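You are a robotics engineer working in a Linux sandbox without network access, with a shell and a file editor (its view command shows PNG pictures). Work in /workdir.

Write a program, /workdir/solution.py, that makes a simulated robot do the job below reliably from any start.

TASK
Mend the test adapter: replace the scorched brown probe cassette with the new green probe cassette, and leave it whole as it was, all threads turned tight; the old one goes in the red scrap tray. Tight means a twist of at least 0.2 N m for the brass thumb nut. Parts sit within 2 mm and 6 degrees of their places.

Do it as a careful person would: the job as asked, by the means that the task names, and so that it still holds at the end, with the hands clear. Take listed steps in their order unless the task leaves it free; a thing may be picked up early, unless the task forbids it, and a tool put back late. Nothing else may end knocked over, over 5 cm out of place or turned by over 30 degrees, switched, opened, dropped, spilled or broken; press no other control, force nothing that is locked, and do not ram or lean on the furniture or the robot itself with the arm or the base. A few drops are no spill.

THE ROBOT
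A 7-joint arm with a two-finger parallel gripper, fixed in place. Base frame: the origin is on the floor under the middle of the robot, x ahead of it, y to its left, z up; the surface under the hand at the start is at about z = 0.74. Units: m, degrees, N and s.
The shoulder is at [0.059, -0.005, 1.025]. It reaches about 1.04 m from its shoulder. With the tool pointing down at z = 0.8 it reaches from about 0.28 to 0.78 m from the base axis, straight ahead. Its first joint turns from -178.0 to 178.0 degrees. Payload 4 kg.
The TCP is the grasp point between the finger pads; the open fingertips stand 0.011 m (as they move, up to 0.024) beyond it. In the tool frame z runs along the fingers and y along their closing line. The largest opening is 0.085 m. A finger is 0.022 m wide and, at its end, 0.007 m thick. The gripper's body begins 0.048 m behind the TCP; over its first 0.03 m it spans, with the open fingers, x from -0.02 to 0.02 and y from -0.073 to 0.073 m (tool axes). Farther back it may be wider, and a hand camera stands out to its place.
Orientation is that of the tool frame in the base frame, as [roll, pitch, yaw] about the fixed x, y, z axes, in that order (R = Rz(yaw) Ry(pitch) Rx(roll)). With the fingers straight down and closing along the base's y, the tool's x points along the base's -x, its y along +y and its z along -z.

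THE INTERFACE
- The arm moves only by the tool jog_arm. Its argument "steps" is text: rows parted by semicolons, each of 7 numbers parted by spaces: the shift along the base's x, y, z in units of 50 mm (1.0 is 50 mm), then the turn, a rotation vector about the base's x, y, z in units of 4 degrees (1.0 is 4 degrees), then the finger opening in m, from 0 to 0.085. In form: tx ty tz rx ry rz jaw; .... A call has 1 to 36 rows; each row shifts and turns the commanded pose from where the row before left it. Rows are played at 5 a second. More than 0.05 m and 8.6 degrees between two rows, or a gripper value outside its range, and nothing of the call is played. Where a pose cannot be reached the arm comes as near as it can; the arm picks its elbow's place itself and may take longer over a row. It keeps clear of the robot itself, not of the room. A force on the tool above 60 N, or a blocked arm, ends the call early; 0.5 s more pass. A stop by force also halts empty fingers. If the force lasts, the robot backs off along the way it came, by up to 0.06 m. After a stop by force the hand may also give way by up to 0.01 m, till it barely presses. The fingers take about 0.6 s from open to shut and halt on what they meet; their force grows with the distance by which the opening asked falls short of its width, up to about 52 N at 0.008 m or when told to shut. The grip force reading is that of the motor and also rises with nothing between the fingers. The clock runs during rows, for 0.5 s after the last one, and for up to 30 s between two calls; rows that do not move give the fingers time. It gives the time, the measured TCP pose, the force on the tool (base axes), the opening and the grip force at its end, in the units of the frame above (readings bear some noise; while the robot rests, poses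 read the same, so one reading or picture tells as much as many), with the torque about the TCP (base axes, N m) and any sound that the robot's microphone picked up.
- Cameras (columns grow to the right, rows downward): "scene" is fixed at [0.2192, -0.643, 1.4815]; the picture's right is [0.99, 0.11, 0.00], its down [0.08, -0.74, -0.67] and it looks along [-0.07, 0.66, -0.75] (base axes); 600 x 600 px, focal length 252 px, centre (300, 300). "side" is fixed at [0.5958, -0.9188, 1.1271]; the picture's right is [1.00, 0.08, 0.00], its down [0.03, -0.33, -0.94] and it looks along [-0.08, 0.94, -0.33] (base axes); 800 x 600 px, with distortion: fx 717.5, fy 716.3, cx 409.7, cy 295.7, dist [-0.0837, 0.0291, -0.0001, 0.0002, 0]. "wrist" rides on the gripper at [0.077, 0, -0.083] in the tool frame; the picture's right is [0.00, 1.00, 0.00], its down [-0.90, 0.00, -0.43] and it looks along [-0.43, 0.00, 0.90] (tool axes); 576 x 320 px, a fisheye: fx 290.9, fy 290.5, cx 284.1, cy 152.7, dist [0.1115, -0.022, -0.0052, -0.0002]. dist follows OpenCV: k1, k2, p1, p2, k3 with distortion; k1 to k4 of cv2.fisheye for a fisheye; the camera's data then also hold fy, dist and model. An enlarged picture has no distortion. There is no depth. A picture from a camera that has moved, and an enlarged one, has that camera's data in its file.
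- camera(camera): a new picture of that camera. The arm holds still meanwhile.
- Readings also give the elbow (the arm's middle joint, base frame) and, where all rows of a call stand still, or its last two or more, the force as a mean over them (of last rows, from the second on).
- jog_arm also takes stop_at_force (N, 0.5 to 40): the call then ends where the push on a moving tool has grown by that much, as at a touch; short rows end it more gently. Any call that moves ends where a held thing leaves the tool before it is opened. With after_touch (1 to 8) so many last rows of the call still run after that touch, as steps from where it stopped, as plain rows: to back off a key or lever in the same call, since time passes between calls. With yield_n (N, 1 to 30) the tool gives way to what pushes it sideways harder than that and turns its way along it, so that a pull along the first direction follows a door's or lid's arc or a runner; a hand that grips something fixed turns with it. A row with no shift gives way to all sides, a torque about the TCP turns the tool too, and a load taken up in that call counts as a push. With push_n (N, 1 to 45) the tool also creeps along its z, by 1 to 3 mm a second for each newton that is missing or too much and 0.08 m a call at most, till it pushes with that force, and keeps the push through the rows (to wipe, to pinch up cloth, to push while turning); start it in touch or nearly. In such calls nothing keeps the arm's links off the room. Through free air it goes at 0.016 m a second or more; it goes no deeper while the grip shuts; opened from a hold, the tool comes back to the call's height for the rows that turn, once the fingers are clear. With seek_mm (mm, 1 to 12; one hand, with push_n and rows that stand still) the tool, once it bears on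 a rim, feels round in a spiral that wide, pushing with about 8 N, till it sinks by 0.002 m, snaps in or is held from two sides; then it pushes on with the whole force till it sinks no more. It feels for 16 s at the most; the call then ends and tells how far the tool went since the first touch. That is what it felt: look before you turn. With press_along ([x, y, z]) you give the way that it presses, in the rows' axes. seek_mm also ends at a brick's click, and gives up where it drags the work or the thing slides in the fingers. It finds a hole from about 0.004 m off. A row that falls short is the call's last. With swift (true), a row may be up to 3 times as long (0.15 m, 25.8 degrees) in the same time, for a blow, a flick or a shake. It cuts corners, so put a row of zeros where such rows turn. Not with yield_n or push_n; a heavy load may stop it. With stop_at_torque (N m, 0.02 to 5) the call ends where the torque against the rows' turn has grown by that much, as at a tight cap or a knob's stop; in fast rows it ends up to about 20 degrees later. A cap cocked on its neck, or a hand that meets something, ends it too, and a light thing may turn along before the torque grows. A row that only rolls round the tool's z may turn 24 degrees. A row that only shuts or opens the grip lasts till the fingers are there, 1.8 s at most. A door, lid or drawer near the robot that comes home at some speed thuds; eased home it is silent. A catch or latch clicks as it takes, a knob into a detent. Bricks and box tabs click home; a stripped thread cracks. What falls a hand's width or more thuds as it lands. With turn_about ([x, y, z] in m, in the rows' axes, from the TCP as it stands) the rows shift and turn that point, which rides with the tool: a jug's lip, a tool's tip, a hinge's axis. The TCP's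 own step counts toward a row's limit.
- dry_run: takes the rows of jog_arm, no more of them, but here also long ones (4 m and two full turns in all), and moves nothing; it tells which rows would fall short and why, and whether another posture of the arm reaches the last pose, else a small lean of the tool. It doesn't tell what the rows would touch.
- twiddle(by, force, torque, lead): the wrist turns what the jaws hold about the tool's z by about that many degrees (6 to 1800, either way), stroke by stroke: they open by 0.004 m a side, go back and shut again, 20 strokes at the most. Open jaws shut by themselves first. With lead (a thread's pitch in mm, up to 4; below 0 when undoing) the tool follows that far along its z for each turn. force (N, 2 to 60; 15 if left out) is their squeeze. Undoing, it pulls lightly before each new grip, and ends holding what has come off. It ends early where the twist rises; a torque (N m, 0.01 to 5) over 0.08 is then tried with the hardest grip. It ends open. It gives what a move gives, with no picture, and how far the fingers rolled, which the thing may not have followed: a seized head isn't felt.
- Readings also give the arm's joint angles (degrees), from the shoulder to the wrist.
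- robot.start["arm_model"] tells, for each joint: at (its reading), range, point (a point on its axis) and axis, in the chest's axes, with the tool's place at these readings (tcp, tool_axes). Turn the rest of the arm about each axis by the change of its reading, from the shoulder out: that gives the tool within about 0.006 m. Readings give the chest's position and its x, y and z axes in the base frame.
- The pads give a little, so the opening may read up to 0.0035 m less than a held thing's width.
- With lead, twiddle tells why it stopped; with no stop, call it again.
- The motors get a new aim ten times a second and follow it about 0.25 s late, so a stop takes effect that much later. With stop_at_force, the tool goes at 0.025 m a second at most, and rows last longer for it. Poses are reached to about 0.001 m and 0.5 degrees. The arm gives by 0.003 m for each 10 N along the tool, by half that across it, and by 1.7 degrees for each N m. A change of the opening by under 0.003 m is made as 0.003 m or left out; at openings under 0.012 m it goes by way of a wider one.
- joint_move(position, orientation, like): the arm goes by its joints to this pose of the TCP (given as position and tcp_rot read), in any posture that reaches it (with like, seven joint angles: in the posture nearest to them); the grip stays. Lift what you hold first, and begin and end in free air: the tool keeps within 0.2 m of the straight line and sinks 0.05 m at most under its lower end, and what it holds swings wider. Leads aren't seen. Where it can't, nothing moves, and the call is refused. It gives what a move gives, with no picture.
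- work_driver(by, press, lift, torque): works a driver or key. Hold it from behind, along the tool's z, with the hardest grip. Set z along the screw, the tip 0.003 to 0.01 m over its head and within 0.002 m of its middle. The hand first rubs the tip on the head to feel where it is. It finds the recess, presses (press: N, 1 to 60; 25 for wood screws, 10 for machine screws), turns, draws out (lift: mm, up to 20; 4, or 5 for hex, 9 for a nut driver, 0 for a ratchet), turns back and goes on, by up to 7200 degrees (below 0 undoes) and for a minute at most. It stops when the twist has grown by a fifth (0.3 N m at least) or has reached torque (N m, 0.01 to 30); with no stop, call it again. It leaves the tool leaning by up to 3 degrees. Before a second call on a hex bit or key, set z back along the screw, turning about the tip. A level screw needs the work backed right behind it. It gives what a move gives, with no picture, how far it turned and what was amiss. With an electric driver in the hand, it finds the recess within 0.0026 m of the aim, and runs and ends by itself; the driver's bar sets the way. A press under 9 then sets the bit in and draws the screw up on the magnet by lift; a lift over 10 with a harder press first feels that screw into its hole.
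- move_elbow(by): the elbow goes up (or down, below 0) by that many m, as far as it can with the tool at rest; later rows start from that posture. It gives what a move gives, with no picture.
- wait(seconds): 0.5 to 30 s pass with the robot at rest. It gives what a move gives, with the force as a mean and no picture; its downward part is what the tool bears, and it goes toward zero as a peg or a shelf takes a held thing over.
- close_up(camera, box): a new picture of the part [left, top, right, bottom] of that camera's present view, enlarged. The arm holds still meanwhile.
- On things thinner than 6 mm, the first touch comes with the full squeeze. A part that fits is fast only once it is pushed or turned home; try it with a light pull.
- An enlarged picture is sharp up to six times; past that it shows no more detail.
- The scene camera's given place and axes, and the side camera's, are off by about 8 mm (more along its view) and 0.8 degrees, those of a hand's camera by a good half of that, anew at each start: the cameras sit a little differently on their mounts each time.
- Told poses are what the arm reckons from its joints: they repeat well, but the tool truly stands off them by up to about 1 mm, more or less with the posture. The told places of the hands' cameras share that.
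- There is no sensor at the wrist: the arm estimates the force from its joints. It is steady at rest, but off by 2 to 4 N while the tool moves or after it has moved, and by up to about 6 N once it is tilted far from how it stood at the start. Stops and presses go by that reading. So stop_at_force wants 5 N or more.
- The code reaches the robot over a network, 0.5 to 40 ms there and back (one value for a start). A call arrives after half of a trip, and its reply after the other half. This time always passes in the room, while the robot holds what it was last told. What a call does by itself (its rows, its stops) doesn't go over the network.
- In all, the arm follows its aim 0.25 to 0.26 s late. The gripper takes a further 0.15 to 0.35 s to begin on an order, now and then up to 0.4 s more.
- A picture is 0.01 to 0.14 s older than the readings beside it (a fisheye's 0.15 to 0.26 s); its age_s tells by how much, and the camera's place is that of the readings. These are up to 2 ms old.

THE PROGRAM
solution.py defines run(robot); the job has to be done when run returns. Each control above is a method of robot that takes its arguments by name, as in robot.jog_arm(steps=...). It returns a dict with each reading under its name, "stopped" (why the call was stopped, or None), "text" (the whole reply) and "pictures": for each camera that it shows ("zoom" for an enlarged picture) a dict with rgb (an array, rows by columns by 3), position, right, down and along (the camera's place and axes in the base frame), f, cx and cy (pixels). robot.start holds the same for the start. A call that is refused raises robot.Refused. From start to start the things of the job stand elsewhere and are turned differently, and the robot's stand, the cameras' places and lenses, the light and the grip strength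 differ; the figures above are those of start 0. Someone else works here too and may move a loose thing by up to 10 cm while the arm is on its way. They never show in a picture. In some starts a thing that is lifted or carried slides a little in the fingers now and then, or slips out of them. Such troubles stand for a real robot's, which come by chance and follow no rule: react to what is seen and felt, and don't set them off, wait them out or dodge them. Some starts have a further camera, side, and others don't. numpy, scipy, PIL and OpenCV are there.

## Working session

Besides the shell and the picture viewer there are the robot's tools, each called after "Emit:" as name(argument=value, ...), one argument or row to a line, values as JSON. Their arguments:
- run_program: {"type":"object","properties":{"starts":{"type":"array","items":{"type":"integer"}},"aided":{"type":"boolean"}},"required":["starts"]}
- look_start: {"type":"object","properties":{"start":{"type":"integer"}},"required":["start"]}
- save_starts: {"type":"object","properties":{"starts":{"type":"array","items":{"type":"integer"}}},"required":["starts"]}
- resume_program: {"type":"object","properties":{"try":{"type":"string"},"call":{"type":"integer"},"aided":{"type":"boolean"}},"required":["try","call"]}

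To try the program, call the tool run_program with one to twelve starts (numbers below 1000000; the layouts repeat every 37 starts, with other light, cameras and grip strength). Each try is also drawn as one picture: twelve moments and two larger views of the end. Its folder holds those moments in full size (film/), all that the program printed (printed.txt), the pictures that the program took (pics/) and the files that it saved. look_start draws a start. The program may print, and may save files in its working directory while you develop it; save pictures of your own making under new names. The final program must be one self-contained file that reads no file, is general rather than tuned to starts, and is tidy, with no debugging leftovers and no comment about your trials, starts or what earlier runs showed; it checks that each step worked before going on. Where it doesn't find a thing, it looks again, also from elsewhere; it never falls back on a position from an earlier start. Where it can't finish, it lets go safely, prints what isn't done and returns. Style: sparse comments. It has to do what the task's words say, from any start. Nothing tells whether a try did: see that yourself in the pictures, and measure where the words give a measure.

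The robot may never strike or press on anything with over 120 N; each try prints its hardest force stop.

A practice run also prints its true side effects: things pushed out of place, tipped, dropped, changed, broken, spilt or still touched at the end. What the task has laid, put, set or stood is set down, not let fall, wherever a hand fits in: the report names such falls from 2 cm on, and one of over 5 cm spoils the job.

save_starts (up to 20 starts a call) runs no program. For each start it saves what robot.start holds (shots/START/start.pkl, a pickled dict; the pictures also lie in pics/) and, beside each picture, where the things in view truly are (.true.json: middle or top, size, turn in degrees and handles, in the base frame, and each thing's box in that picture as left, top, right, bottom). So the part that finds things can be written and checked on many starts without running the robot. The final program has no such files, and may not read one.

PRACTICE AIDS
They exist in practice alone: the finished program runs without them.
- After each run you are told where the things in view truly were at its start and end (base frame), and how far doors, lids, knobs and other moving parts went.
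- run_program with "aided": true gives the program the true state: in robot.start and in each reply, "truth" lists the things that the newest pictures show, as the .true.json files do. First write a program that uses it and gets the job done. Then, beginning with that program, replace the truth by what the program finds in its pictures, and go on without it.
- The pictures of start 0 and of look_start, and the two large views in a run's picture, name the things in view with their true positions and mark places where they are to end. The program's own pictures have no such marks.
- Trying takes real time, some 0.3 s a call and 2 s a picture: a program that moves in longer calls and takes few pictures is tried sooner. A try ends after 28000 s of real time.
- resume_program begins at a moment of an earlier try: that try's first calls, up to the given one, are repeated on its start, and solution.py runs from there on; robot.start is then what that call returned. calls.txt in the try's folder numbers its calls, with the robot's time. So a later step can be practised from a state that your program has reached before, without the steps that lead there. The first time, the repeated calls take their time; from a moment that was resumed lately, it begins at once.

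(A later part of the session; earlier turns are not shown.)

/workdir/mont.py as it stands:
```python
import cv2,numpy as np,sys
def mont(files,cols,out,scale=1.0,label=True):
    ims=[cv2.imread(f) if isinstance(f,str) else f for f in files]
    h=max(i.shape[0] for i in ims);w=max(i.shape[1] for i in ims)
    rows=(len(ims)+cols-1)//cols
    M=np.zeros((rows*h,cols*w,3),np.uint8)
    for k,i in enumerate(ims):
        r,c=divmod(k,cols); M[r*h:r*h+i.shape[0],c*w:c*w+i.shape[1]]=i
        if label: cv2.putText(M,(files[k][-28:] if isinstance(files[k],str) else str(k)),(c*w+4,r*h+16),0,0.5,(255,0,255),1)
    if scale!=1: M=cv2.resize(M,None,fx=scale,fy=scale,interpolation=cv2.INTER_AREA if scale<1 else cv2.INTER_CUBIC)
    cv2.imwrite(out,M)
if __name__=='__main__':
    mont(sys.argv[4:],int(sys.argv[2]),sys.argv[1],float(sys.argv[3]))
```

```bash
cd /workdir && cat lg.sh ld.py; ./lg.sh 0 170 | sed -n '/fit \[v66\]/,$p'
```

```text
#!/bin/bash
# brief log: no plain moves
d=$1; [ -d "$d" ] || d=$(ls -d /workdir/runs/*_start$1 | tail -1)
grep -v "^ *\. jog_arm.*J7 [-0-9.]*  $" $d/log.txt | grep -v "\. close_up\|\. camera\|< choose" | sed -e 's/np.float64//g' -e 's/^ *//' -e 's/stopped in row/r/' | cut -c1-${2:-170}
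from dev import *
def mkshape(d):
    s=Shape(); s.__dict__.update(d); return s
class Run:
    def __init__(s,run):
        s.V,s.F=pickle.load(open(f'/workdir/runs/{run}/shots.pkl','rb'))
    def view(s,i,mount=None):
        d=s.V[i]; pic=dict(d['pic']); pic['rgb']=cv2.imdecode(pic['rgb'],1)
        return View(pic,d['mount'] if mount is None else mount,(hand_shape(d['w'],0.0015,False),d['T']))
    def fits(s,i):
        return [dict(views=f[1],shape=mkshape(f[2]),guesses=f[3],others=[(mkshape(o),P) for o,P in f[4]],slack=f[5],a=f[6],k=f[7],r=f[8]) for f in s.F if i in f[1]]
    def pic(s,i,scale=1,overlay=True):
        v=s.view(i); fs=[f for f in s.fits(i) if f['r'][1] is not None]
        im=v.picture['rgb'][:,:,::-1].copy()
        if scale!=1: im=cv2.resize(im,None,fx=scale,fy=scale,interpolation=cv2.INTER_CUBIC)
        for f in fs if overlay else ():
            e=Edges(v,f['shape'],f['r'][1],f['others'],2)
            if not e.count: continue
            o,w=e.match(2)
            for p,oo,ww in zip(e.uv,o,w):
                cv2.circle(im,tuple(np.round(((p+0.5)*scale-0.5)*16).astype(int)),16,(0,255,0) if abs(oo)<1.3 and ww>0.2 else (0,0,255),-1,cv2.LINE_AA,4)
        cv2.putText(im,f"v{i} "+' '.join('%.2f'%f['r'][0] for f in fs),(4,22),0,0.7,(255,0,255),2)
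        return im
if __name__=='__main__':
    import sys
    R=Run(sys.argv[1]); ids=[int(x) for x in sys.argv[4:]]
    mont([R.pic(abs(i),overlay=i>=0) for i in ids],int(sys.argv[2]),'tmp/a.png',float(sys.argv[3]),label=False)
fit [v66] grey n 1 score 0.90 <0.5116 -0.0817 0.7400 y110.5 t0.0> d [-3.9, 8.2, 0.0] (0.1s)
TRUTH nut [([0.487, -0.021, 0.828], -175.0, 0), ([0.421, -0.259, 0.748], 135.0, 0)]
fit [v67] grey n 1 score 0.97 <0.5116 -0.0817 0.7400 y110.5 t0.0> d [0.1, -0.1, 0.0] (0.1s)
fit [v67] brass n 28 score 1.00 <0.4878 -0.0203 0.8197 y170.5 t0.5> d [-0.1, 0.1, 0.2] (0.0s)
< feel v67 = 0.0002421 (0.0s)
TRUTH nut [([0.487, -0.021, 0.827], -175.0, 0), ([0.421, -0.259, 0.748], 135.0, 0)]
> lower <0.4882 -0.0203 0.8362 y-9.5 t-0.1>
. jog_arm 10 7 t 889.5 [0.4877, -0.0199, 0.8366] [179.9, 0.0, -9.5] F [-0.4, -0.3, 2.2] w 0.0241 J7 -5.4 r 6: TOUCH 
TRUTH nut [([0.487, -0.02, 0.818], -175.0, 0), ([0.421, -0.259, 0.748], 135.0, 0)]
. jog_arm 6 7 t 890.7 [0.4877, -0.0199, 0.8366] [179.9, 0.0, -9.6] F [-0.6, -0.5, 2.1] w 0.0241 J7 -5.4 r 3: TOUCH 
< lower = 0.0003531 (1.6s)
> release nut1 <0.4885 -0.0199 0.8100 y110.5 t0.0> adapter
fit [v68] grey n 1 score 0.94 <0.5114 -0.0815 0.7400 y110.6 t0.0> d [-0.2, 0.2, 0.0] (0.1s)
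fit [v68] brass n 6 score 0.84 <0.4883 -0.0196 0.8102 y110.6 t0.0> d [0.0, 0.1, 0.2] (0.0s)
> tighten nut1
> approach nut1
fit [v69] grey n 1 score 0.89 <0.5112 -0.0815 0.7400 y110.5 t0.0> d [-0.2, 0.0, -0.0] (0.1s)
fit [v69] brass n 6 score 0.86 <0.4881 -0.0195 0.8101 y110.5 t0.1> d [-0.0, 0.1, -0.1] (0.0s)
. twiddle 1800 15 0.36 1 t 965.1 [0.488, -0.0203, 0.8352] [-179.6, 0.1, 139.6] F [-0.7, 0.1, -0.2] w 0.0364 J7 -174.3  {'fingers rolled': 940.0, 'strokes': 6}
TRUTH nut [([0.487, -0.02, 0.816], -33.0, 0), ([0.421, -0.259, 0.748], 135.0, 0)]
> approach nut1
fit [v70] grey n 1 score 0.90 <0.5115 -0.0815 0.7400 y110.6 t0.0> d [0.2, 0.0, 0.0] (0.1s)
fit [v70] brass n 6 score 0.84 <0.4883 -0.0196 0.8075 y110.6 t0.0> d [-0.0, 0.1, -0.6] (0.0s)
. twiddle 1800 15 0.36 1 t 1044.4 [0.4876, -0.0205, 0.8338] [179.5, 0.7, 139.9] F [-0.5, 0.0, 0.0] w 0.0374 J7 -172.0  {'fingers rolled': 940.0, 'strokes': 6}
TRUTH nut [([0.487, -0.02, 0.813], 106.0, 0), ([0.421, -0.259, 0.748], 135.0, 0)]
> approach nut1
fit [v71] grey n 1 score 0.88 <0.5112 -0.0816 0.7400 y110.6 t0.0> d [-0.3, -0.1, 0.0] (0.1s)
fit [v71] brass n 6 score 0.81 <0.4880 -0.0197 0.8049 y110.6 t0.0> d [0.0, 0.1, -1.7] (0.0s)
. twiddle 1800 15 0.36 1 t 1089.7 [0.4872, -0.02, 0.8302] [-179.9, 0.5, -73.0] F [0.0, -1.2, 1.8] w 0.036 J7 -48.4 the twist at the wrist rose to the torque asked for {'f
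TRUTH frame [([0.51, -0.082, 0.799], -69.0, 0)]
TRUTH nut [([0.487, -0.02, 0.812], 153.0, 0), ([0.421, -0.259, 0.748], 135.0, 0)]
> approach nut1
fit [v72] grey n 1 score 0.90 <0.5113 -0.0812 0.7400 y110.6 t0.0> d [0.0, 0.3, -0.0] (0.2s)
fit [v72] brass n 6 score 0.80 <0.4880 -0.0194 0.8040 y110.6 t0.0> d [-0.0, 0.1, -0.0] (0.0s)
. twiddle 1800 15 0.36 1 t 1112.7 [0.4878, -0.02, 0.8302] [180.0, -0.3, -25.1] F [1.2, -1.4, 1.1] w 0.0371 J7 -10.6 the twist at the wrist rose to the torque asked for {'
TRUTH nut [([0.487, -0.02, 0.812], 145.0, 0), ([0.421, -0.259, 0.748], 135.0, 0)]
> put_on nut2
> take nut2
> approach nut2
fit [v73] brass n 1 score 0.92 <0.4215 -0.2589 0.7400 y150.2 t0.0> d [-0.1, 0.2, -0.0] (0.1s)
> shut_on nut2
fit [v74] brass n 1 score 0.92 <0.4217 -0.2589 0.7400 y150.1 t0.0> d [0.1, -0.1, -0.0] (0.1s)
TRUTH nut [([0.487, -0.02, 0.812], 145.0, 0), ([0.422, -0.258, 0.748], 135.0, 0)]
> lift nut2 <0.4217 -0.2589 0.7400 y150.1 t0.0>
TRUTH nut [([0.487, -0.02, 0.812], 145.0, 0), ([0.422, -0.259, 0.776], 135.0, 0)]
TRUTH nut [([0.487, -0.02, 0.812], 145.0, 0), ([0.421, -0.258, 0.843], 135.0, 0)]
fit [v75] brass n 28 score 1.00 <0.4223 -0.2582 0.8350 y150.5 t0.2> d [0.4, 0.6, -0.2] (0.0s)
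< feel v75 = 0.0007494 (0.0s)
< lift = True (3.3s)
> seat nut2
TRUTH nut [([0.487, -0.02, 0.812], 145.0, 0), ([0.534, -0.143, 0.843], 155.0, 0)]
fit [v76] grey n 1 score 0.92 <0.5104 -0.0818 0.7400 y110.6 t0.0> d [-0.9, -0.6, -0.0] (0.1s)
TRUTH nut [([0.487, -0.02, 0.812], 145.0, 0), ([0.534, -0.144, 0.827], 155.0, 0)]
fit [v77] grey n 1 score 0.94 <0.5104 -0.0815 0.7400 y110.5 t0.0> d [0.0, 0.3, -0.0] (0.1s)
fit [v77] brass n 28 score 0.96 <0.5341 -0.1432 0.8188 y170.8 t0.2> d [0.0, -0.3, -0.2] (0.0s)
< feel v77 = 0.0003429 (0.0s)
> lower <0.5335 -0.1438 0.8378 y-9.5 t-0.0>
. jog_arm 10 7 t 1144.9 [0.5343, -0.144, 0.842] [-179.8, 0.0, -9.2] F [-0.6, -0.1, -0.2] w 0.0241 J7 16.0 r 6: TOUCH 
TRUTH nut [([0.487, -0.02, 0.812], 145.0, 0), ([0.534, -0.144, 0.823], 155.0, 0)]
. jog_arm 8 7 t 1146.5 [0.5335, -0.1437, 0.8376] [-179.8, 0.2, -9.2] F [-1.5, 0.2, 1.2] w 0.0241 J7 16.1 r 5: TOUCH 
TRUTH nut [([0.487, -0.02, 0.812], 145.0, 0), ([0.533, -0.144, 0.818], 155.0, 0)]
. jog_arm 5 7 t 1147.8 [0.5334, -0.1437, 0.8376] [-179.8, 0.2, -9.2] F [-1.4, -0.7, 1.8] w 0.0241 J7 16.0 r 4: TOUCH 
< lower = -0.000187 (2.5s)
> release nut2 <0.5335 -0.1433 0.8100 y110.5 t0.0> adapter
TRUTH nut [([0.487, -0.02, 0.812], 145.0, 0), ([0.533, -0.143, 0.818], 155.0, 0)]
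fit [v78] grey n 1 score 0.90 <0.5108 -0.0817 0.7400 y110.7 t0.0> d [0.4, -0.2, 0.0] (0.1s)
fit [v78] brass n 6 score 0.91 <0.5341 -0.1433 0.8105 y110.7 t0.0> d [0.0, 0.1, 0.5] (0.0s)
> tighten nut2
> approach nut2
fit [v79] grey n 1 score 0.91 <0.5108 -0.0818 0.7400 y110.7 t0.0> d [0.0, -0.1, 0.0] (0.1s)
fit [v79] brass n 6 score 0.95 <0.5341 -0.1434 0.8107 y110.7 t0.0> d [0.0, 0.1, 0.2] (0.0s)
. twiddle 1800 15 0.36 1 t 1221.0 [0.5334, -0.1444, 0.8368] [179.8, 0.6, 135.3] F [-0.4, -0.2, -0.6] w 0.036 J7 -169.1  {'fingers rolled': 930.0, 'strokes': 6}
TRUTH nut [([0.487, -0.02, 0.812], 145.0, 0), ([0.533, -0.144, 0.816], -58.0, 0)]
> approach nut2
fit [v80] grey n 1 score 0.88 <0.5106 -0.0817 0.7400 y110.7 t0.0> d [-0.2, 0.1, 0.0] (0.1s)
fit [v80] brass n 6 score 0.91 <0.5339 -0.1435 0.8085 y110.7 t0.0> d [-0.0, -0.0, -1.1] (0.0s)
. twiddle 1800 15 0.36 1 t 1299.6 [0.5329, -0.1442, 0.8339] [179.9, 0.6, 134.9] F [-1.0, -0.1, 0.6] w 0.036 J7 -169.5  {'fingers rolled': 930.0, 'strokes': 6}
TRUTH nut [([0.487, -0.02, 0.812], 145.0, 0), ([0.533, -0.144, 0.813], 90.0, 0)]
> approach nut2
fit [v81] grey n 1 score 0.92 <0.5106 -0.0820 0.7400 y110.6 t0.0> d [-0.0, -0.3, 0.0] (0.1s)
fit [v81] brass n 6 score 0.91 <0.5338 -0.1438 0.8059 y110.6 t0.0> d [-0.0, 0.0, -0.9] (0.0s)
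. twiddle 1800 15 0.36 1 t 1345.5 [0.5326, -0.1438, 0.8329] [-179.8, 0.2, -114.9] F [0.2, -0.4, 1.2] w 0.036 J7 -76.1 the twist at the wrist rose to the torque asked for 
TRUTH frame [([0.51, -0.082, 0.799], -70.0, 0)]
TRUTH nut [([0.487, -0.02, 0.812], 145.0, 0), ([0.533, -0.144, 0.812], 110.0, 0)]
> approach nut2
fit [v82] grey n 1 score 0.89 <0.5110 -0.0822 0.7400 y110.5 t0.0> d [0.4, -0.2, 0.0] (0.1s)
fit [v82] brass n 6 score 0.91 <0.5342 -0.1440 0.8050 y110.5 t0.0> d [-0.0, 0.0, -0.8] (0.0s)
. twiddle 1800 15 0.36 1 t 1369.0 [0.5342, -0.1448, 0.8321] [180.0, -0.1, -27.7] F [-0.3, -0.1, 1.0] w 0.0371 J7 -4.7 the twist at the wrist rose to the torque asked for 
TRUTH nut [([0.487, -0.02, 0.812], 145.0, 0), ([0.533, -0.144, 0.812], 107.0, 0)]
> check
fit [v83] red n 1 score 0.79 <0.5751 -0.3400 0.7400 y90.2 t0.0> d [-0.1, -0.2, -0.0] (0.0s)
fit [v83] brown n 1 score 0.99 <0.5774 -0.3402 0.7440 y90.2 t0.0> d [0.6, 0.6, 0.0] (0.0s)
fit [v84] grey n 1 score 0.96 <0.5111 -0.0814 0.7400 y110.7 t0.0> d [0.0, 0.8, 0.0] (0.1s)
fit [v84] brass n 6 score 0.87 <0.4878 -0.0196 0.8039 y110.7 t0.0> d [0.0, 0.1, -0.1] (0.0s)
fit [v85] grey n 1 score 0.92 <0.5108 -0.0817 0.7400 y110.6 t0.0> d [-0.2, -0.3, 0.0] (0.1s)
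fit [v85] brass n 6 score 0.90 <0.5341 -0.1434 0.8050 y110.6 t0.0> d [-0.0, 0.0, 0.1] (0.0s)
```

```bash
cd /workdir && ./lg.sh 0 170 | sed -n '1,/fit \[v66\]/p' | cut -c1-170 | head -330
```

```text
> survey
. joint_move [0.4798 0.01225 1.05] [180 0 1.685] [1.685 15 0 90 0 75] t 8.0 [0.4797, 0.0124, 1.0502] [-179.8, 0.0, 1.6] F [-1.5, -0.2, -0.8] w 0.0853 J7 -0.2  
TRUTH adapter [([0.509, -0.082, 0.778], -70.0, 0)]
TRUTH new [([0.44, 0.126, 0.755], 58.0, 0)]
TRUTH frame [([0.51, -0.082, 0.799], -70.0, 0)]
TRUTH nut [([0.487, -0.02, 0.812], -70.0, 0), ([0.533, -0.144, 0.812], -70.0, 0)]
TRUTH old [([0.51, -0.082, 0.789], -70.0, 0)]
TRUTH tray [([0.575, -0.34, 0.755], -90.0, 0)]
< sightings adapter [v0 v1 v2] [0.6098, 0.0161, 0.74] 0.6 = [<0.5168 -0.0829 0.7400 y108.0 t0.0>] (0.8s)
> calibrate <0.5168 -0.0829 0.7400 y108.0 t0.0>
fit [v3] grey n 5 score 0.86 <0.5133 -0.0819 0.7337 y110.3 t0.4> d [-3.5, -2.0, -6.3] (0.1s)
fit [v4] grey n 6 score 0.86 <0.5118 -0.0835 0.7338 y110.4 t0.2> d [-1.5, -1.5, 0.1] (0.1s)
fit [v5] grey n 6 score 0.92 <0.5124 -0.0793 0.7333 y110.3 t0.3> d [-0.9, 2.7, -0.3] (0.1s)
fit [v6] grey n 6 score 0.80 <0.5135 -0.0805 0.7333 y110.3 t0.3> d [0.1, 1.4, -0.3] (0.2s)
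mount [[0.0014, 0.0047, -0.0048, -0.065, -0.308, -0.1279] <0.5110 -0.0812 0.7400 y110.3 t0.0>] [(0.86), (0.85), (0.91), (0.82)]
< calibrate = True (8.6s)
< sightings new [v0 v1 v2] [0.6098, 0.0161, 0.74] 0.6 [0.74] = [<0.4418 0.1271 0.7400 y60.0 t0.0>] (0.4s)
< sightings tray [v0 v1 v2] [0.6098, 0.0161, 0.74] 0.6 [0.74] = [<0.5798 -0.3319 0.7400 y90.0 t0.0>] (0.6s)
> take_off nut1
> take nut1
> unscrew nut1
> approach nut1
fit [v7] grey n 1 score 0.94 <0.5111 -0.0814 0.7400 y110.2 t0.0> d [0.1, -0.3, -0.0] (0.1s)
fit [v7] brass n 6 score 0.81 <0.4882 -0.0195 0.8038 y110.2 t0.0> d [-0.0, 0.0, -0.2] (0.0s)
. twiddle -1800 15 1 -1 t 118.2 [0.488, -0.0199, 0.8337] [179.4, 0.8, -150.2] F [0.2, -1.2, -0.3] w 0.0367 J7 168.3  {'fingers rolled': -930.0, 'strokes': 6}
TRUTH nut [([0.487, -0.02, 0.815], 136.0, 0), ([0.533, -0.144, 0.812], -70.0, 0)]
> approach nut1
fit [v8] grey n 1 score 0.95 <0.5112 -0.0813 0.7400 y110.3 t0.0> d [0.1, 0.1, -0.0] (0.1s)
fit [v8] brass n 6 score 0.90 <0.4882 -0.0194 0.8065 y110.3 t0.0> d [-0.0, -0.0, -0.0] (0.0s)
. twiddle -1527 15 1 -1 t 208.5 [0.4875, -0.0195, 0.8369] [-179.5, -0.4, -149.6] F [-2.7, -2.0, -0.4] w 0.036 J7 168.5  {'fingers rolled': -930.0, 'strokes': 6}
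TRUTH nut [([0.487, -0.02, 0.817], -14.0, 0), ([0.533, -0.144, 0.812], -70.0, 0)]
> approach nut1
fit [v9] grey n 1 score 0.95 <0.5111 -0.0813 0.7400 y110.3 t0.0> d [-0.1, 0.1, 0.0] (0.1s)
fit [v9] brass n 6 score 0.87 <0.4882 -0.0194 0.8091 y110.3 t0.0> d [-0.0, 0.0, -0.6] (0.0s)
. twiddle -582.1 15 1 -1 t 265.3 [0.4873, -0.0194, 0.8429] [179.7, 0.4, -150.4] F [-2.7, 0.0, -0.2] w 0.0241 J7 168.3 it has come off its thread and is still held {'finge
TRUTH nut [([0.487, -0.019, 0.824], -164.0, 0), ([0.533, -0.144, 0.812], -70.0, 0)]
> lift nut1 <0.4869 -0.0191 0.8163 y-40.2 t0.5>
. jog_arm 12 8 t 268.3 [0.4873, -0.0191, 0.8646] [179.7, 0.4, -150.4] F [-3.0, 1.4, -0.3] w 0.0 J7 167.8 r 8: the held thing left the tool 
TRUTH nut [([0.487, -0.02, 0.818], -167.0, 0), ([0.533, -0.144, 0.812], -70.0, 0)]
! lift Trouble('r 8: the held thing left the tool; the commanded pose is now the measured one')
! unscrew Trouble('r 8: the held thing left the tool; the commanded pose is now the measured one')
! take Trouble('r 8: the held thing left the tool; the commanded pose is now the measured one')
! take_off Trouble('r 8: the held thing left the tool; the commanded pose is now the measured one')
> free_hand
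. wait 0.5 t 269.3 [0.4873, -0.0191, 0.8647] [179.7, 0.4, -150.4] F [-3.0, 1.3, -0.5] w 0.0 J7 167.8  
> search nut1
< sightings nut1 [v10 v11] [0.4871, -0.0191, 0.76] 0.25 = [<0.4871 -0.0191 0.8100 y0.0 t0.0> <0.5321 -0.1721 0.7700 y0.0 t0.0> <0.2471 0.1939 0.7900 y0.0 t0.0> <0.2711 0.
> recognise nut1 <0.4871 -0.0191 0.8100 y0.0 t0.0>
< sightings nut1 [v12 v13] [0.4871, -0.0191, 0.818] 0.0625 arr = [<0.4871 -0.0191 0.8100 y0.0 t0.0> <0.4391 -0.0161 0.7700 y0.0 t0.0> <0.5201 0.0289 0.7500 y0.0 t0.0> <0.
< sightings nut1 [v12 v13] [0.4871, -0.0191, 0.818] 0.0625 [0.74] = [<0.4331 -0.0161 0.7400 y0.0 t0.0> <0.5231 0.0319 0.7400 y0.0 t0.0>] (0.0s)
fit [v12 v13] brass n 76 score 0.77 <0.4891 -0.0191 0.8097 y8.8 t3.7> d [2.0, -0.0, -0.3] (2.1s)
< recognise = True (4.5s)
> take_off nut1
> take nut1
> unscrew nut1
> approach nut1
fit [v14] grey n 1 score 0.95 <0.5114 -0.0811 0.7400 y110.3 t0.0> d [0.3, 0.2, 0.0] (0.1s)
fit [v14] brass n 6 score 0.90 <0.4887 -0.0189 0.8103 y9.3 t0.0> d [0.0, -0.1, 0.6] (0.0s)
> shut_on nut1
fit [v15] brass n 6 score 0.89 <0.4887 -0.0190 0.8105 y9.3 t0.1> d [0.0, -0.1, 0.2] (0.0s)
TRUTH nut [([0.487, -0.02, 0.818], -166.0, 0), ([0.533, -0.144, 0.812], -70.0, 0)]
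> lift nut1 <0.4887 -0.0190 0.8105 y9.3 t0.1>
. jog_arm 12 8 t 306.8 [0.488, -0.0194, 0.8378] [-179.8, 0.1, 0.3] F [-1.6, -0.9, 1.5] w 0.0245 J7 -6.4 r 3: TOUCH 
TRUTH nut [([0.487, -0.019, 0.818], -166.0, 0), ([0.533, -0.144, 0.812], -70.0, 0)]
TRUTH nut [([0.488, -0.019, 0.846], -166.0, 0), ([0.533, -0.144, 0.812], -70.0, 0)]
fit [v16] brass n 28 score 1.00 <0.4888 -0.0182 0.8383 y-179.7 t0.3> d [-0.2, 0.7, -0.4] (0.0s)
< feel v16 = 0.000854 (0.0s)
< lift = True (2.1s)
> park nut1
< free_spot nut1 = [0.62, 0.0699, 0.74] (0.1s)
TRUTH nut [([0.619, 0.069, 0.843], -166.0, 0), ([0.533, -0.144, 0.812], -70.0, 0)]
TRUTH nut [([0.619, 0.069, 0.844], -166.0, 0), ([0.533, -0.144, 0.812], -70.0, 0)]
TRUTH nut [([0.619, 0.069, 0.76], -166.0, 0), ([0.533, -0.144, 0.812], -70.0, 0)]
> lower <0.6197 0.0692 0.7677 y0.0 t-0.4>
. jog_arm 12 7 t 320.2 [0.6191, 0.0693, 0.7676] [-179.9, 0.2, 0.3] F [-2.4, -0.6, 2.1] w 0.0245 J7 -14.2 r 11: TOUCH 
TRUTH nut [([0.618, 0.069, 0.748], -166.0, 0), ([0.533, -0.144, 0.812], -70.0, 0)]
. jog_arm 5 7 t 321.4 [0.6192, 0.0693, 0.7676] [-179.8, 0.1, 0.3] F [-2.2, -0.6, 1.4] w 0.0245 J7 -14.1 r 3: TOUCH 
< lower = -0.0001267 (1.2s)
> release nut1 <0.6200 0.0699 0.7400 y180.0 t0.0> table
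fit [v18] brass n 1 score 0.91 <0.6194 0.0700 0.7400 y-179.7 t0.0> d [-0.6, 0.1, -0.0] (0.0s)
> take_off nut2
> take nut2
> unscrew nut2
> approach nut2
fit [v19] grey n 1 score 0.97 <0.5107 -0.0811 0.7400 y110.2 t0.0> d [-0.7, -0.0, 0.0] (0.1s)
fit [v19] brass n 6 score 0.91 <0.5334 -0.1431 0.8040 y110.2 t0.0> d [-0.0, -0.0, 0.0] (0.0s)
. twiddle -1800 15 1 -1 t 416.6 [0.5324, -0.1441, 0.8342] [179.0, -0.3, -175.4] F [-2.1, -2.9, -0.7] w 0.0371 J7 167.0  {'fingers rolled': -920.0, 'strokes': 6}
TRUTH nut [([0.618, 0.069, 0.748], -166.0, 0), ([0.533, -0.144, 0.815], 132.0, 0)]
> approach nut2
fit [v20] grey n 1 score 0.97 <0.5105 -0.0812 0.7400 y110.2 t0.0> d [-0.2, -0.1, 0.0] (0.1s)
fit [v20] brass n 6 score 0.90 <0.5333 -0.1432 0.8067 y110.2 t0.0> d [-0.0, -0.0, -0.4] (0.0s)
. twiddle -1475 15 1 -1 t 510.9 [0.532, -0.1435, 0.8368] [-179.4, 0.2, -174.9] F [-1.3, -0.7, 2.1] w 0.0364 J7 167.3  {'fingers rolled': -920.0, 'strokes': 6}
TRUTH nut [([0.618, 0.069, 0.748], -166.0, 0), ([0.533, -0.144, 0.817], -30.0, 0)]
> approach nut2
fit [v21] grey n 1 score 0.97 <0.5108 -0.0813 0.7400 y110.2 t0.0> d [0.2, -0.1, 0.0] (0.1s)
fit [v21] brass n 6 score 0.96 <0.5335 -0.1433 0.8092 y110.2 t0.0> d [-0.0, -0.0, -0.4] (0.0s)
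. twiddle -546.2 15 1 -1 t 552.4 [0.5326, -0.1434, 0.8431] [180.0, 0.0, -175.1] F [-0.5, -1.1, -0.7] w 0.0241 J7 168.0 it has come off its thread and is still held {'fing
TRUTH nut [([0.618, 0.069, 0.748], -166.0, 0), ([0.533, -0.144, 0.823], -10.0, 0)]
TRUTH nut [([0.618, 0.069, 0.748], -166.0, 0), ([0.533, -0.143, 0.823], -10.0, 0)]
> lift nut2 <0.5326 -0.1431 0.8151 y-49.9 t0.1>
TRUTH nut [([0.618, 0.069, 0.748], -166.0, 0), ([0.533, -0.144, 0.851], -10.0, 0)]
fit [v22] brass n 28 score 0.96 <0.5329 -0.1425 0.8433 y4.9 t0.2> d [0.1, 1.4, 0.0] (0.0s)
< feel v22 = 0.001441 (0.0s)
< lift = True (1.6s)
> park nut2
< free_spot nut2 = [0.42, -0.2601, 0.74] (0.1s)
TRUTH nut [([0.618, 0.069, 0.748], -166.0, 0), ([0.421, -0.259, 0.843], 135.0, 1)]
TRUTH nut [([0.618, 0.069, 0.748], -166.0, 0), ([0.421, -0.259, 0.843], 135.0, 0)]
TRUTH nut [([0.618, 0.069, 0.748], -166.0, 0), ([0.421, -0.259, 0.76], 135.0, 0)]
> lower <0.4210 -0.2590 0.7678 y-30.0 t-0.2>
. jog_arm 12 7 t 572.1 [0.4212, -0.2594, 0.768] [-179.9, 0.0, -30.1] F [-1.2, -0.5, 2.3] w 0.0241 J7 9.8 r 10: TOUCH 
TRUTH nut [([0.618, 0.069, 0.748], -166.0, 0), ([0.421, -0.259, 0.748], 135.0, 0)]
. jog_arm 6 7 t 573.3 [0.4211, -0.2595, 0.768] [-179.9, 0.0, -30.1] F [-0.4, -0.5, 2.7] w 0.0241 J7 9.8 r 4: TOUCH 
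< lower = 0.0002412 (1.2s)
> release nut2 <0.4200 -0.2601 0.7400 y150.0 t0.0> table
fit [v24] brass n 1 score 0.92 <0.4217 -0.2591 0.7400 y149.8 t0.0> d [1.7, 1.0, -0.0] (0.0s)
> take_off frame
> take frame
> approach frame
fit [v25] grey n 1 score 0.90 <0.5103 -0.0812 0.7400 y110.2 t0.0> d [-0.5, 0.2, -0.0] (0.1s)
fit [v25] blue n 1 score 0.88 <0.5102 -0.0812 0.7939 y110.2 t0.0> d [-0.0, -0.0, -0.1] (0.1s)
> shut_on frame
fit [v26] blue n 1 score 0.68 <0.5103 -0.0813 0.7940 y110.2 t0.0> d [0.0, -0.1, 0.1] (0.0s)
> lift frame <0.5103 -0.0813 0.7940 y110.2 t0.0>
. jog_arm 12 8 t 594.1 [0.5104, -0.0814, 0.8317] [179.9, -0.1, -69.8] F [-1.6, -0.9, -1.1] w 0.0097 J7 -48.7 r 6: the held thing left the tool 
! lift Trouble('r 6: the held thing left the tool; the commanded pose is now the measured one')
! take Trouble('r 6: the held thing left the tool; the commanded pose is now the measured one')
! take_off Trouble('r 6: the held thing left the tool; the commanded pose is now the measured one')
> free_hand
. wait 0.5 t 595.1 [0.5099, -0.0814, 0.8317] [179.9, 0.0, -69.8] F [-0.6, 0.0, -0.8] w 0.0 J7 -48.7  
> search frame
< sightings frame [v27 v28] [0.5098, -0.0813, 0.76] 0.25 = [<0.5128 -0.0813 0.8000 y108.0 t0.0>] (0.8s)
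> recognise frame <0.5128 -0.0813 0.8000 y108.0 t0.0>
< sightings frame [v29 v30] [0.5128, -0.0813, 0.805] 0.132 arr = [<0.5128 -0.0813 0.8000 y108.0 t0.0>] (0.4s)
< sightings frame [v29 v30] [0.5128, -0.0813, 0.805] 0.132 [0.74] = [<0.5038 -0.0843 0.7400 y108.0 t0.0>] (0.1s)
fit [v29 v30] blue n 18 score 0.91 <0.5106 -0.0810 0.7934 y110.5 t0.4> d [-2.3, 0.3, -6.6] (0.1s)
< recognise = True (2.9s)
> take_off frame
> take frame
> approach frame
fit [v31] grey n 1 score 0.91 <0.5104 -0.0811 0.7400 y110.5 t0.0> d [0.1, 0.1, -0.0] (0.1s)
fit [v31] blue n 1 score 0.87 <0.5104 -0.0810 0.7939 y110.5 t0.0> d [-0.2, -0.2, 0.5] (0.0s)
> shut_on frame
fit [v32] blue n 1 score 0.86 <0.5101 -0.0812 0.7939 y110.5 t0.1> d [-0.3, -0.2, -0.0] (0.1s)
TRUTH frame [([0.511, -0.082, 0.799], -70.0, 0)]
> lift frame <0.5101 -0.0812 0.7939 y110.5 t0.1>
TRUTH frame [([0.51, -0.081, 0.827], -70.0, 1)]
TRUTH frame [([0.51, -0.081, 0.843], -70.0, 1)]
fit [v33] blue n 28 score 0.97 <0.5106 -0.0808 0.8375 y110.2 t0.2> d [0.1, 0.4, 0.4] (0.0s)
< feel v33 = 0.0005575 (0.0s)
< lift = True (2.0s)
> park frame
< free_spot frame = [0.59, 0.2799, 0.74] (0.2s)
TRUTH frame [([0.591, 0.28, 0.842], 30.0, 1)]
TRUTH frame [([0.591, 0.28, 0.843], 30.0, 1)]
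TRUTH frame [([0.591, 0.279, 0.756], 30.0, 1)]
> lower <0.5909 0.2802 0.7619 y30.4 t-0.2>
. jog_arm 12 7 t 642.9 [0.5917, 0.2796, 0.7622] [-180.0, -0.2, 30.1] F [-1.6, -2.7, 0.1] w 0.054 J7 -1.6 r 10: TOUCH 
TRUTH frame [([0.592, 0.279, 0.745], 30.0, 0)]
. jog_arm 6 7 t 644.2 [0.5914, 0.2796, 0.762] [179.9, -0.4, 30.1] F [-1.5, -1.6, 0.7] w 0.054 J7 -1.7 r 4: TOUCH 
TRUTH frame [([0.591, 0.279, 0.745], 30.0, 0)]
< lower = 7.805e-05 (1.4s)
> release frame <0.5900 0.2799 0.7400 y-150.0 t0.0> table
fit [v35] blue n 1 score 0.97 <0.5926 0.2802 0.7400 y-150.1 t0.0> d [2.6, 0.3, 0.0] (0.1s)
> scrap
fit [v36] red n 1 score 0.96 <0.5755 -0.3399 0.7400 y90.2 t0.0> d [-4.3, -8.0, 0.0] (0.1s)
> take old
> approach old
fit [v37] grey n 1 score 0.96 <0.5104 -0.0811 0.7400 y110.3 t0.0> d [0.1, -0.0, 0.0] (0.1s)
fit [v37] brown n 1 score 0.99 <0.5104 -0.0811 0.7740 y110.3 t0.0> d [-0.0, -0.1, 0.0] (0.0s)
> shut_on old
fit [v38] brown n 1 score 0.87 <0.5104 -0.0812 0.7741 y110.3 t0.0> d [0.0, -0.1, 0.1] (0.0s)
TRUTH old [([0.51, -0.082, 0.79], -70.0, 0)]
> lift old <0.5104 -0.0812 0.7741 y110.3 t0.0>
TRUTH old [([0.511, -0.082, 0.818], -70.0, 0)]
TRUTH old [([0.511, -0.082, 0.848], -70.0, 0)]
fit [v39] brown n 28 score 1.00 <0.5110 -0.0812 0.8324 y110.3 t0.5> d [0.4, 0.3, -2.9] (0.0s)
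< feel v39 = 0.002936 (0.0s)
< lift = True (2.1s)
TRUTH old [([0.511, -0.082, 0.85], -70.0, 0)]
TRUTH old [([0.562, -0.333, 0.851], -90.0, 0)]
TRUTH old [([0.575, -0.341, 0.851], -90.0, 0)]
fit [v40] red n 1 score 1.00 <0.5763 -0.3402 0.7400 y90.2 t0.0> d [0.8, -0.2, 0.0] (0.0s)
TRUTH old [([0.576, -0.34, 0.85], -90.0, 0)]
TRUTH old [([0.576, -0.341, 0.789], -90.0, 0)]
> lower <0.5758 -0.3396 0.7739 y-90.0 t-0.5>
. jog_arm 21 7 t 694.0 [0.5764, -0.3399, 0.7739] [-180.0, -0.4, -90.0] F [-1.3, -1.7, 3.2] w 0.0479 J7 -44.5 r 20: TOUCH 
TRUTH old [([0.576, -0.341, 0.759], -90.0, 0)]
. jog_arm 6 7 t 695.5 [0.5766, -0.34, 0.7739] [-180.0, -0.4, -90.0] F [-1.1, -1.9, 3.2] w 0.0479 J7 -44.5 r 5: TOUCH 
TRUTH old [([0.577, -0.341, 0.759], -90.0, 0)]
< lower = 3.695e-05 (1.6s)
> release old <0.5763 -0.3402 0.7440 y90.2 t0.0> tray
fit [v41] red n 1 score 0.97 <0.5753 -0.3398 0.7400 y90.2 t0.0> d [-1.0, 0.4, 0.0] (0.1s)
fit [v41] brown n 1 score 1.00 <0.5769 -0.3406 0.7440 y90.2 t0.0> d [1.6, -0.8, -0.0] (0.0s)
> put_on new
> take new
> approach new
fit [v42] green n 1 score 0.99 <0.4413 0.1267 0.7400 y57.9 t0.0> d [-0.5, -0.4, 0.0] (0.1s)
> shut_on new
fit [v43] green n 1 score 0.95 <0.4417 0.1268 0.7400 y57.8 t0.0> d [0.5, 0.1, 0.0] (0.1s)
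> lift new <0.4417 0.1268 0.7400 y57.8 t0.0>
TRUTH new [([0.441, 0.126, 0.783], 58.0, 0)]
TRUTH new [([0.441, 0.126, 0.85], 58.0, 0)]
fit [v44] green n 28 score 0.97 <0.4419 0.1268 0.8350 y57.9 t0.2> d [0.0, -0.6, 0.0] (0.0s)
< feel v44 = 0.0006433 (0.0s)
< lift = True (2.4s)
> seat new
TRUTH new [([0.51, -0.08, 0.842], -70.0, 2)]
fit [v45] grey n 1 score 0.94 <0.5104 -0.0810 0.7400 y110.3 t0.0> d [0.0, 0.0, 0.0] (0.1s)
. jog_arm 15 8 t 736.0 [0.5111, -0.0822, 0.8174] [179.9, 0.3, -69.7] F [-2.6, -0.2, 1.7] w 0.0479 J7 -45.9 r 14: TOUCH 
TRUTH new [([0.511, -0.081, 0.797], -70.0, 1)]
TRUTH new [([0.51, -0.081, 0.793], -70.0, 1)]
fit [v46] grey n 1 score 0.99 <0.5106 -0.0811 0.7400 y110.2 t0.0> d [0.2, -0.1, -0.0] (0.1s)
fit [v46] green n 28 score 0.65 <0.5101 -0.0822 0.7818 y-69.6 t0.5> d [-0.2, 0.3, -4.2] (0.0s)
< feel v46 = 0.004199 (0.0s)
TRUTH new [([0.51, -0.081, 0.796], -70.0, 1)]
TRUTH new [([0.51, -0.081, 0.797], -70.0, 1)]
> lower <0.5113 -0.0815 0.8055 y-70.0 t-0.7>
. jog_arm 12 7 t 743.2 [0.5112, -0.0826, 0.8163] [179.7, 0.6, -69.8] F [-4.3, -1.9, 0.8] w 0.0479 J7 -45.9 r 4: TOUCH 
TRUTH new [([0.51, -0.081, 0.795], -70.0, 1)]
. jog_arm 11 7 t 744.8 [0.5113, -0.0826, 0.8108] [179.7, 1.1, -70.0] F [-4.2, -0.7, 2.2] w 0.0479 J7 -45.3 r 6: TOUCH 
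TRUTH new [([0.51, -0.081, 0.79], -70.0, 1)]
. jog_arm 8 7 t 746.0 [0.5113, -0.0827, 0.8108] [179.7, 1.2, -70.0] F [-4.6, -0.1, 2.4] w 0.0479 J7 -45.3 r 3: TOUCH 
< lower = 0.005324 (1.3s)
. jog_arm 4 8 t 747.3 [0.5113, -0.0825, 0.8154] [179.4, 0.7, -70.0] F [-1.8, -0.5, -2.7] w 0.0479 J7 -46.1 r 4: TOUCH 
TRUTH new [([0.51, -0.081, 0.795], -70.0, 1)]
TRUTH new [([0.51, -0.081, 0.796], -70.0, 1)]
fit [v47] grey n 1 score 0.95 <0.5103 -0.0813 0.7400 y110.2 t0.0> d [-0.3, -0.3, 0.0] (0.1s)
fit [v47] green n 28 score 0.67 <0.5101 -0.0820 0.7838 y-69.6 t0.5> d [-0.1, 0.2, -1.7] (0.0s)
< feel v47 = 0.001744 (0.0s)
TRUTH new [([0.51, -0.081, 0.798], -70.0, 1)]
TRUTH new [([0.51, -0.082, 0.799], -70.0, 1)]
TRUTH new [([0.51, -0.079, 0.799], -70.0, 1)]
TRUTH new [([0.51, -0.081, 0.798], -70.0, 1)]
> lower <0.5111 -0.0821 0.8072 y-70.1 t-1.0>
. jog_arm 12 7 t 754.5 [0.511, -0.083, 0.8159] [-179.9, 1.3, -69.9] F [-2.1, -1.9, 0.1] w 0.0479 J7 -44.8 r 5: TOUCH 
TRUTH new [([0.51, -0.081, 0.795], -70.0, 0)]
. jog_arm 10 7 t 756.3 [0.5109, -0.0833, 0.8103] [180.0, 1.6, -69.9] F [-2.8, -2.2, 1.2] w 0.0479 J7 -44.5 r 7: TOUCH 
TRUTH new [([0.51, -0.081, 0.789], -70.0, 0)]
. jog_arm 7 7 t 757.6 [0.5107, -0.0833, 0.8104] [-179.9, 1.6, -69.9] F [-0.5, -1.5, -0.2] w 0.0479 J7 -44.5 r 4: TOUCH 
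TRUTH new [([0.51, -0.081, 0.79], -70.0, 0)]
< lower = 0.003194 (1.6s)
TRUTH new [([0.51, -0.081, 0.798], -70.0, 0)]
fit [v48] grey n 1 score 0.98 <0.5105 -0.0813 0.7400 y110.2 t0.0> d [0.2, 0.1, -0.0] (0.1s)
fit [v48] green n 28 score 0.99 <0.5109 -0.0807 0.7826 y-69.8 t0.2> d [0.6, 1.2, -3.1] (0.0s)
< feel v48 = 0.003393 (0.0s)
TRUTH new [([0.51, -0.082, 0.802], -70.0, 0)]
TRUTH new [([0.51, -0.082, 0.801], -70.0, 0)]
> lower <0.5108 -0.0835 0.8103 y-70.0 t-1.5>
. jog_arm 12 7 t 764.1 [0.5107, -0.0835, 0.8103] [-179.8, 1.6, -70.0] F [-0.9, -1.9, 3.0] w 0.0479 J7 -44.4 r 10: TOUCH 
TRUTH new [([0.51, -0.082, 0.79], -70.0, 0)]
. jog_arm 5 7 t 765.4 [0.5108, -0.0838, 0.8103] [-179.9, 1.6, -70.0] F [-2.0, -1.9, 2.0] w 0.0479 J7 -44.4 r 4: TOUCH 
< lower = -2.217e-05 (1.4s)
> release new <0.5105 -0.0813 0.7740 y110.2 t0.0> adapter
TRUTH new [([0.51, -0.082, 0.789], -70.0, 0)]
fit [v49] grey n 1 score 0.96 <0.5106 -0.0813 0.7400 y110.2 t0.0> d [0.1, -0.0, 0.0] (0.1s)
fit [v49] green n 1 score 0.98 <0.5106 -0.0814 0.7740 y110.2 t0.0> d [-0.0, -0.1, -0.0] (0.0s)
> put_on frame
> take frame
> approach frame
fit [v50] blue n 1 score 0.98 <0.5926 0.2800 0.7400 y-150.2 t0.0> d [-0.0, -0.2, 0.0] (0.1s)
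> shut_on frame
fit [v51] blue n 1 score 0.96 <0.5923 0.2799 0.7400 y-150.1 t0.0> d [-0.2, -0.0, 0.0] (0.1s)
TRUTH frame [([0.591, 0.28, 0.745], 30.0, 0)]
> lift frame <0.5923 0.2799 0.7400 y-150.1 t0.0>
TRUTH frame [([0.591, 0.279, 0.773], 30.0, 0)]
TRUTH frame [([0.591, 0.279, 0.842], 30.0, 0)]
fit [v52] blue n 28 score 0.97 <0.5923 0.2799 0.8366 y-150.0 t0.3> d [-0.3, 0.3, 0.2] (0.0s)
< feel v52 = 0.0004686 (0.1s)
< lift = True (2.5s)
> seat frame
TRUTH frame [([0.51, -0.08, 0.841], -70.0, 0)]
TRUTH frame [([0.51, -0.08, 0.843], -70.0, 0)]
fit [v53] grey n 1 score 0.95 <0.5106 -0.0815 0.7400 y110.3 t0.0> d [-0.0, -0.3, 0.0] (0.0s)
TRUTH frame [([0.51, -0.081, 0.824], -70.0, 0)]
fit [v54] grey n 1 score 0.97 <0.5104 -0.0815 0.7400 y110.2 t0.0> d [-0.1, 0.0, 0.0] (0.0s)
fit [v54] blue n 28 score 0.95 <0.5100 -0.0810 0.8188 y110.6 t0.3> d [-0.9, 1.3, -0.5] (0.0s)
< feel v54 = 0.001654 (0.0s)
TRUTH frame [([0.51, -0.082, 0.824], -70.0, 0)]
> lower <0.5110 -0.0832 0.8163 y-69.8 t-0.2>
. jog_arm 18 7 t 803.5 [0.5111, -0.0835, 0.8162] [-179.9, 0.2, -69.5] F [-2.1, 0.2, 1.8] w 0.054 J7 -45.3 r 17: TOUCH 
TRUTH frame [([0.51, -0.082, 0.799], -70.0, 0)]
. jog_arm 5 7 t 804.6 [0.5111, -0.0834, 0.8162] [-179.9, 0.2, -69.5] F [-2.1, 1.1, 2.3] w 0.054 J7 -45.4 r 3: TOUCH 
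< lower = -5.186e-05 (1.9s)
> release frame <0.5104 -0.0815 0.7940 y110.2 t0.0> adapter
fit [v55] grey n 1 score 0.87 <0.5108 -0.0814 0.7400 y110.5 t0.0> d [0.4, 0.1, 0.0] (0.1s)
fit [v55] blue n 1 score 0.87 <0.5109 -0.0814 0.7941 y110.5 t0.0> d [0.0, -0.0, 0.1] (0.0s)
> put_on nut1
> take nut1
> approach nut1
fit [v56] brass n 1 score 0.91 <0.6192 0.0700 0.7400 y-179.7 t0.0> d [-0.2, -0.0, -0.0] (0.0s)
> shut_on nut1
fit [v57] brass n 1 score 0.88 <0.6195 0.0697 0.7400 y-179.7 t0.0> d [0.3, -0.3, -0.0] (0.0s)
TRUTH nut [([0.618, 0.07, 0.748], -166.0, 1), ([0.421, -0.259, 0.748], 135.0, 0)]
> lift nut1 <0.6195 0.0697 0.7400 y-179.7 t0.0>
TRUTH nut [([0.618, 0.069, 0.776], -166.0, 1), ([0.421, -0.259, 0.748], 135.0, 0)]
TRUTH nut [([0.619, 0.07, 0.844], -166.0, 1), ([0.421, -0.259, 0.748], 135.0, 0)]
fit [v58] brass n 28 score 0.98 <0.6197 0.0705 0.8362 y179.9 t0.2> d [-0.2, 0.2, 0.5] (0.0s)
< feel v58 = 0.0005407 (0.0s)
< lift = True (3.0s)
> seat nut1
TRUTH nut [([0.487, -0.02, 0.845], -174.0, 0), ([0.421, -0.259, 0.748], 135.0, 0)]
fit [v59] grey n 1 score 0.93 <0.5114 -0.0814 0.7400 y110.6 t0.0> d [0.6, 0.0, 0.0] (0.1s)
TRUTH nut [([0.488, -0.019, 0.83], -174.0, 0), ([0.421, -0.259, 0.748], 135.0, 0)]
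fit [v60] grey n 1 score 0.68 <0.5155 -0.0899 0.7400 y110.5 t0.0> d [4.1, -8.5, 0.0] (0.1s)
fit [v60] brass n 28 score 1.00 <0.4889 -0.0191 0.8218 y170.7 t0.0> d [-0.2, 0.4, 2.2] (0.0s)
< feel v60 = 0.00229 (0.0s)
! seat Trouble('the nut has shifted in the fingers')
! put_on Trouble('the nut has shifted in the fingers')
> free_hand
. wait 0.5 t 837.9 [0.4892, -0.0197, 0.8466] [180.0, 0.5, -9.3] F [-0.5, -1.5, 0.7] w 0.0241 J7 -5.2  
> park nut1
< free_spot nut1 = [0.58, 0.1099, 0.74] (0.1s)
TRUTH nut [([0.488, -0.02, 0.843], -174.0, 0), ([0.421, -0.259, 0.748], 135.0, 0)]
TRUTH nut [([0.581, 0.109, 0.843], -150.0, 0), ([0.421, -0.259, 0.748], 135.0, 0)]
TRUTH nut [([0.58, 0.109, 0.843], -150.0, 1), ([0.421, -0.259, 0.748], 135.0, 0)]
TRUTH nut [([0.58, 0.109, 0.843], -150.0, 0), ([0.421, -0.259, 0.748], 135.0, 0)]
TRUTH nut [([0.58, 0.109, 0.76], -150.0, 0), ([0.421, -0.259, 0.748], 135.0, 0)]
> lower <0.5806 0.1094 0.7649 y15.0 t-0.5>
. jog_arm 12 7 t 850.9 [0.581, 0.1095, 0.7649] [180.0, 0.4, 14.9] F [-1.8, -2.3, 2.7] w 0.0241 J7 0.0 r 10: TOUCH 
TRUTH nut [([0.58, 0.109, 0.748], -150.0, 0), ([0.421, -0.259, 0.748], 135.0, 0)]
. jog_arm 6 7 t 852.2 [0.581, 0.1095, 0.7649] [180.0, 0.4, 14.9] F [-2.6, -2.3, 1.7] w 0.0241 J7 0.0 r 4: TOUCH 
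< lower = 3.261e-06 (1.3s)
> release nut1 <0.5800 0.1099 0.7400 y-165.0 t0.0> table
fit [v62] brass n 1 score 0.91 <0.5809 0.1098 0.7400 y-164.6 t0.0> d [0.9, -0.1, -0.0] (0.0s)
> put_on nut1
> take nut1
> approach nut1
fit [v63] brass n 1 score 0.90 <0.5810 0.1099 0.7400 y-164.3 t0.0> d [0.1, 0.2, -0.0] (0.0s)
> shut_on nut1
```

```bash
cd /workdir && python3 ld.py 013_start0 3 0.8 45 46 47 48 60 67 && cat dev.py
```

```text
import glob,pickle,cv2,numpy as np
src=''.join(open(f).read() for f in sorted(glob.glob('/workdir/src/*.py')))
exec(compile(src,'core','exec'))
from mont import mont
np.set_printoptions(precision=4,suppress=True,linewidth=200)
def draw(view,things,extra=(),scale=1):
    im=view.picture['rgb'][:,:,::-1].copy()
    if scale!=1: im=cv2.resize(im,None,fx=scale,fy=scale,interpolation=cv2.INTER_CUBIC)
    for i,(sh,T) in enumerate(things):
        e=Edges(view,sh,T,[t for j,t in enumerate(things) if j!=i]+list(extra),2)
        if not e.count: continue
        o,w=e.match(2)
        for p,oo,ww in zip(e.uv,o,w):
            cv2.circle(im,tuple(np.round(((p+0.5)*scale-0.5)*16).astype(int)),16,(0,160,0) if abs(oo)<1.3 and ww>0.2 else (0,0,255),-1,cv2.LINE_AA,4)
    return im
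NAMES={'grey test adapter':'adapter','green probe cassette':'new','blue clamping frame':'frame','scorched brown probe cassette':'old','red scrap tray':'tray'}
def tposes(truth):
    out={}
    for n,v in truth.items():
        v=[t for t in v if 'centre' in t]
        for k,t in enumerate(v):
            name=NAMES.get(n,'nut%d'%(k+1) if 'nut' in n else None)
            if name: out[name]=flat(at(t['centre'],t['foot_top_z'][0]),t['yaw'])
    if 'adapter' in out: out['adapter']=out['adapter']@pose((0,0.001,0))
    return out
```

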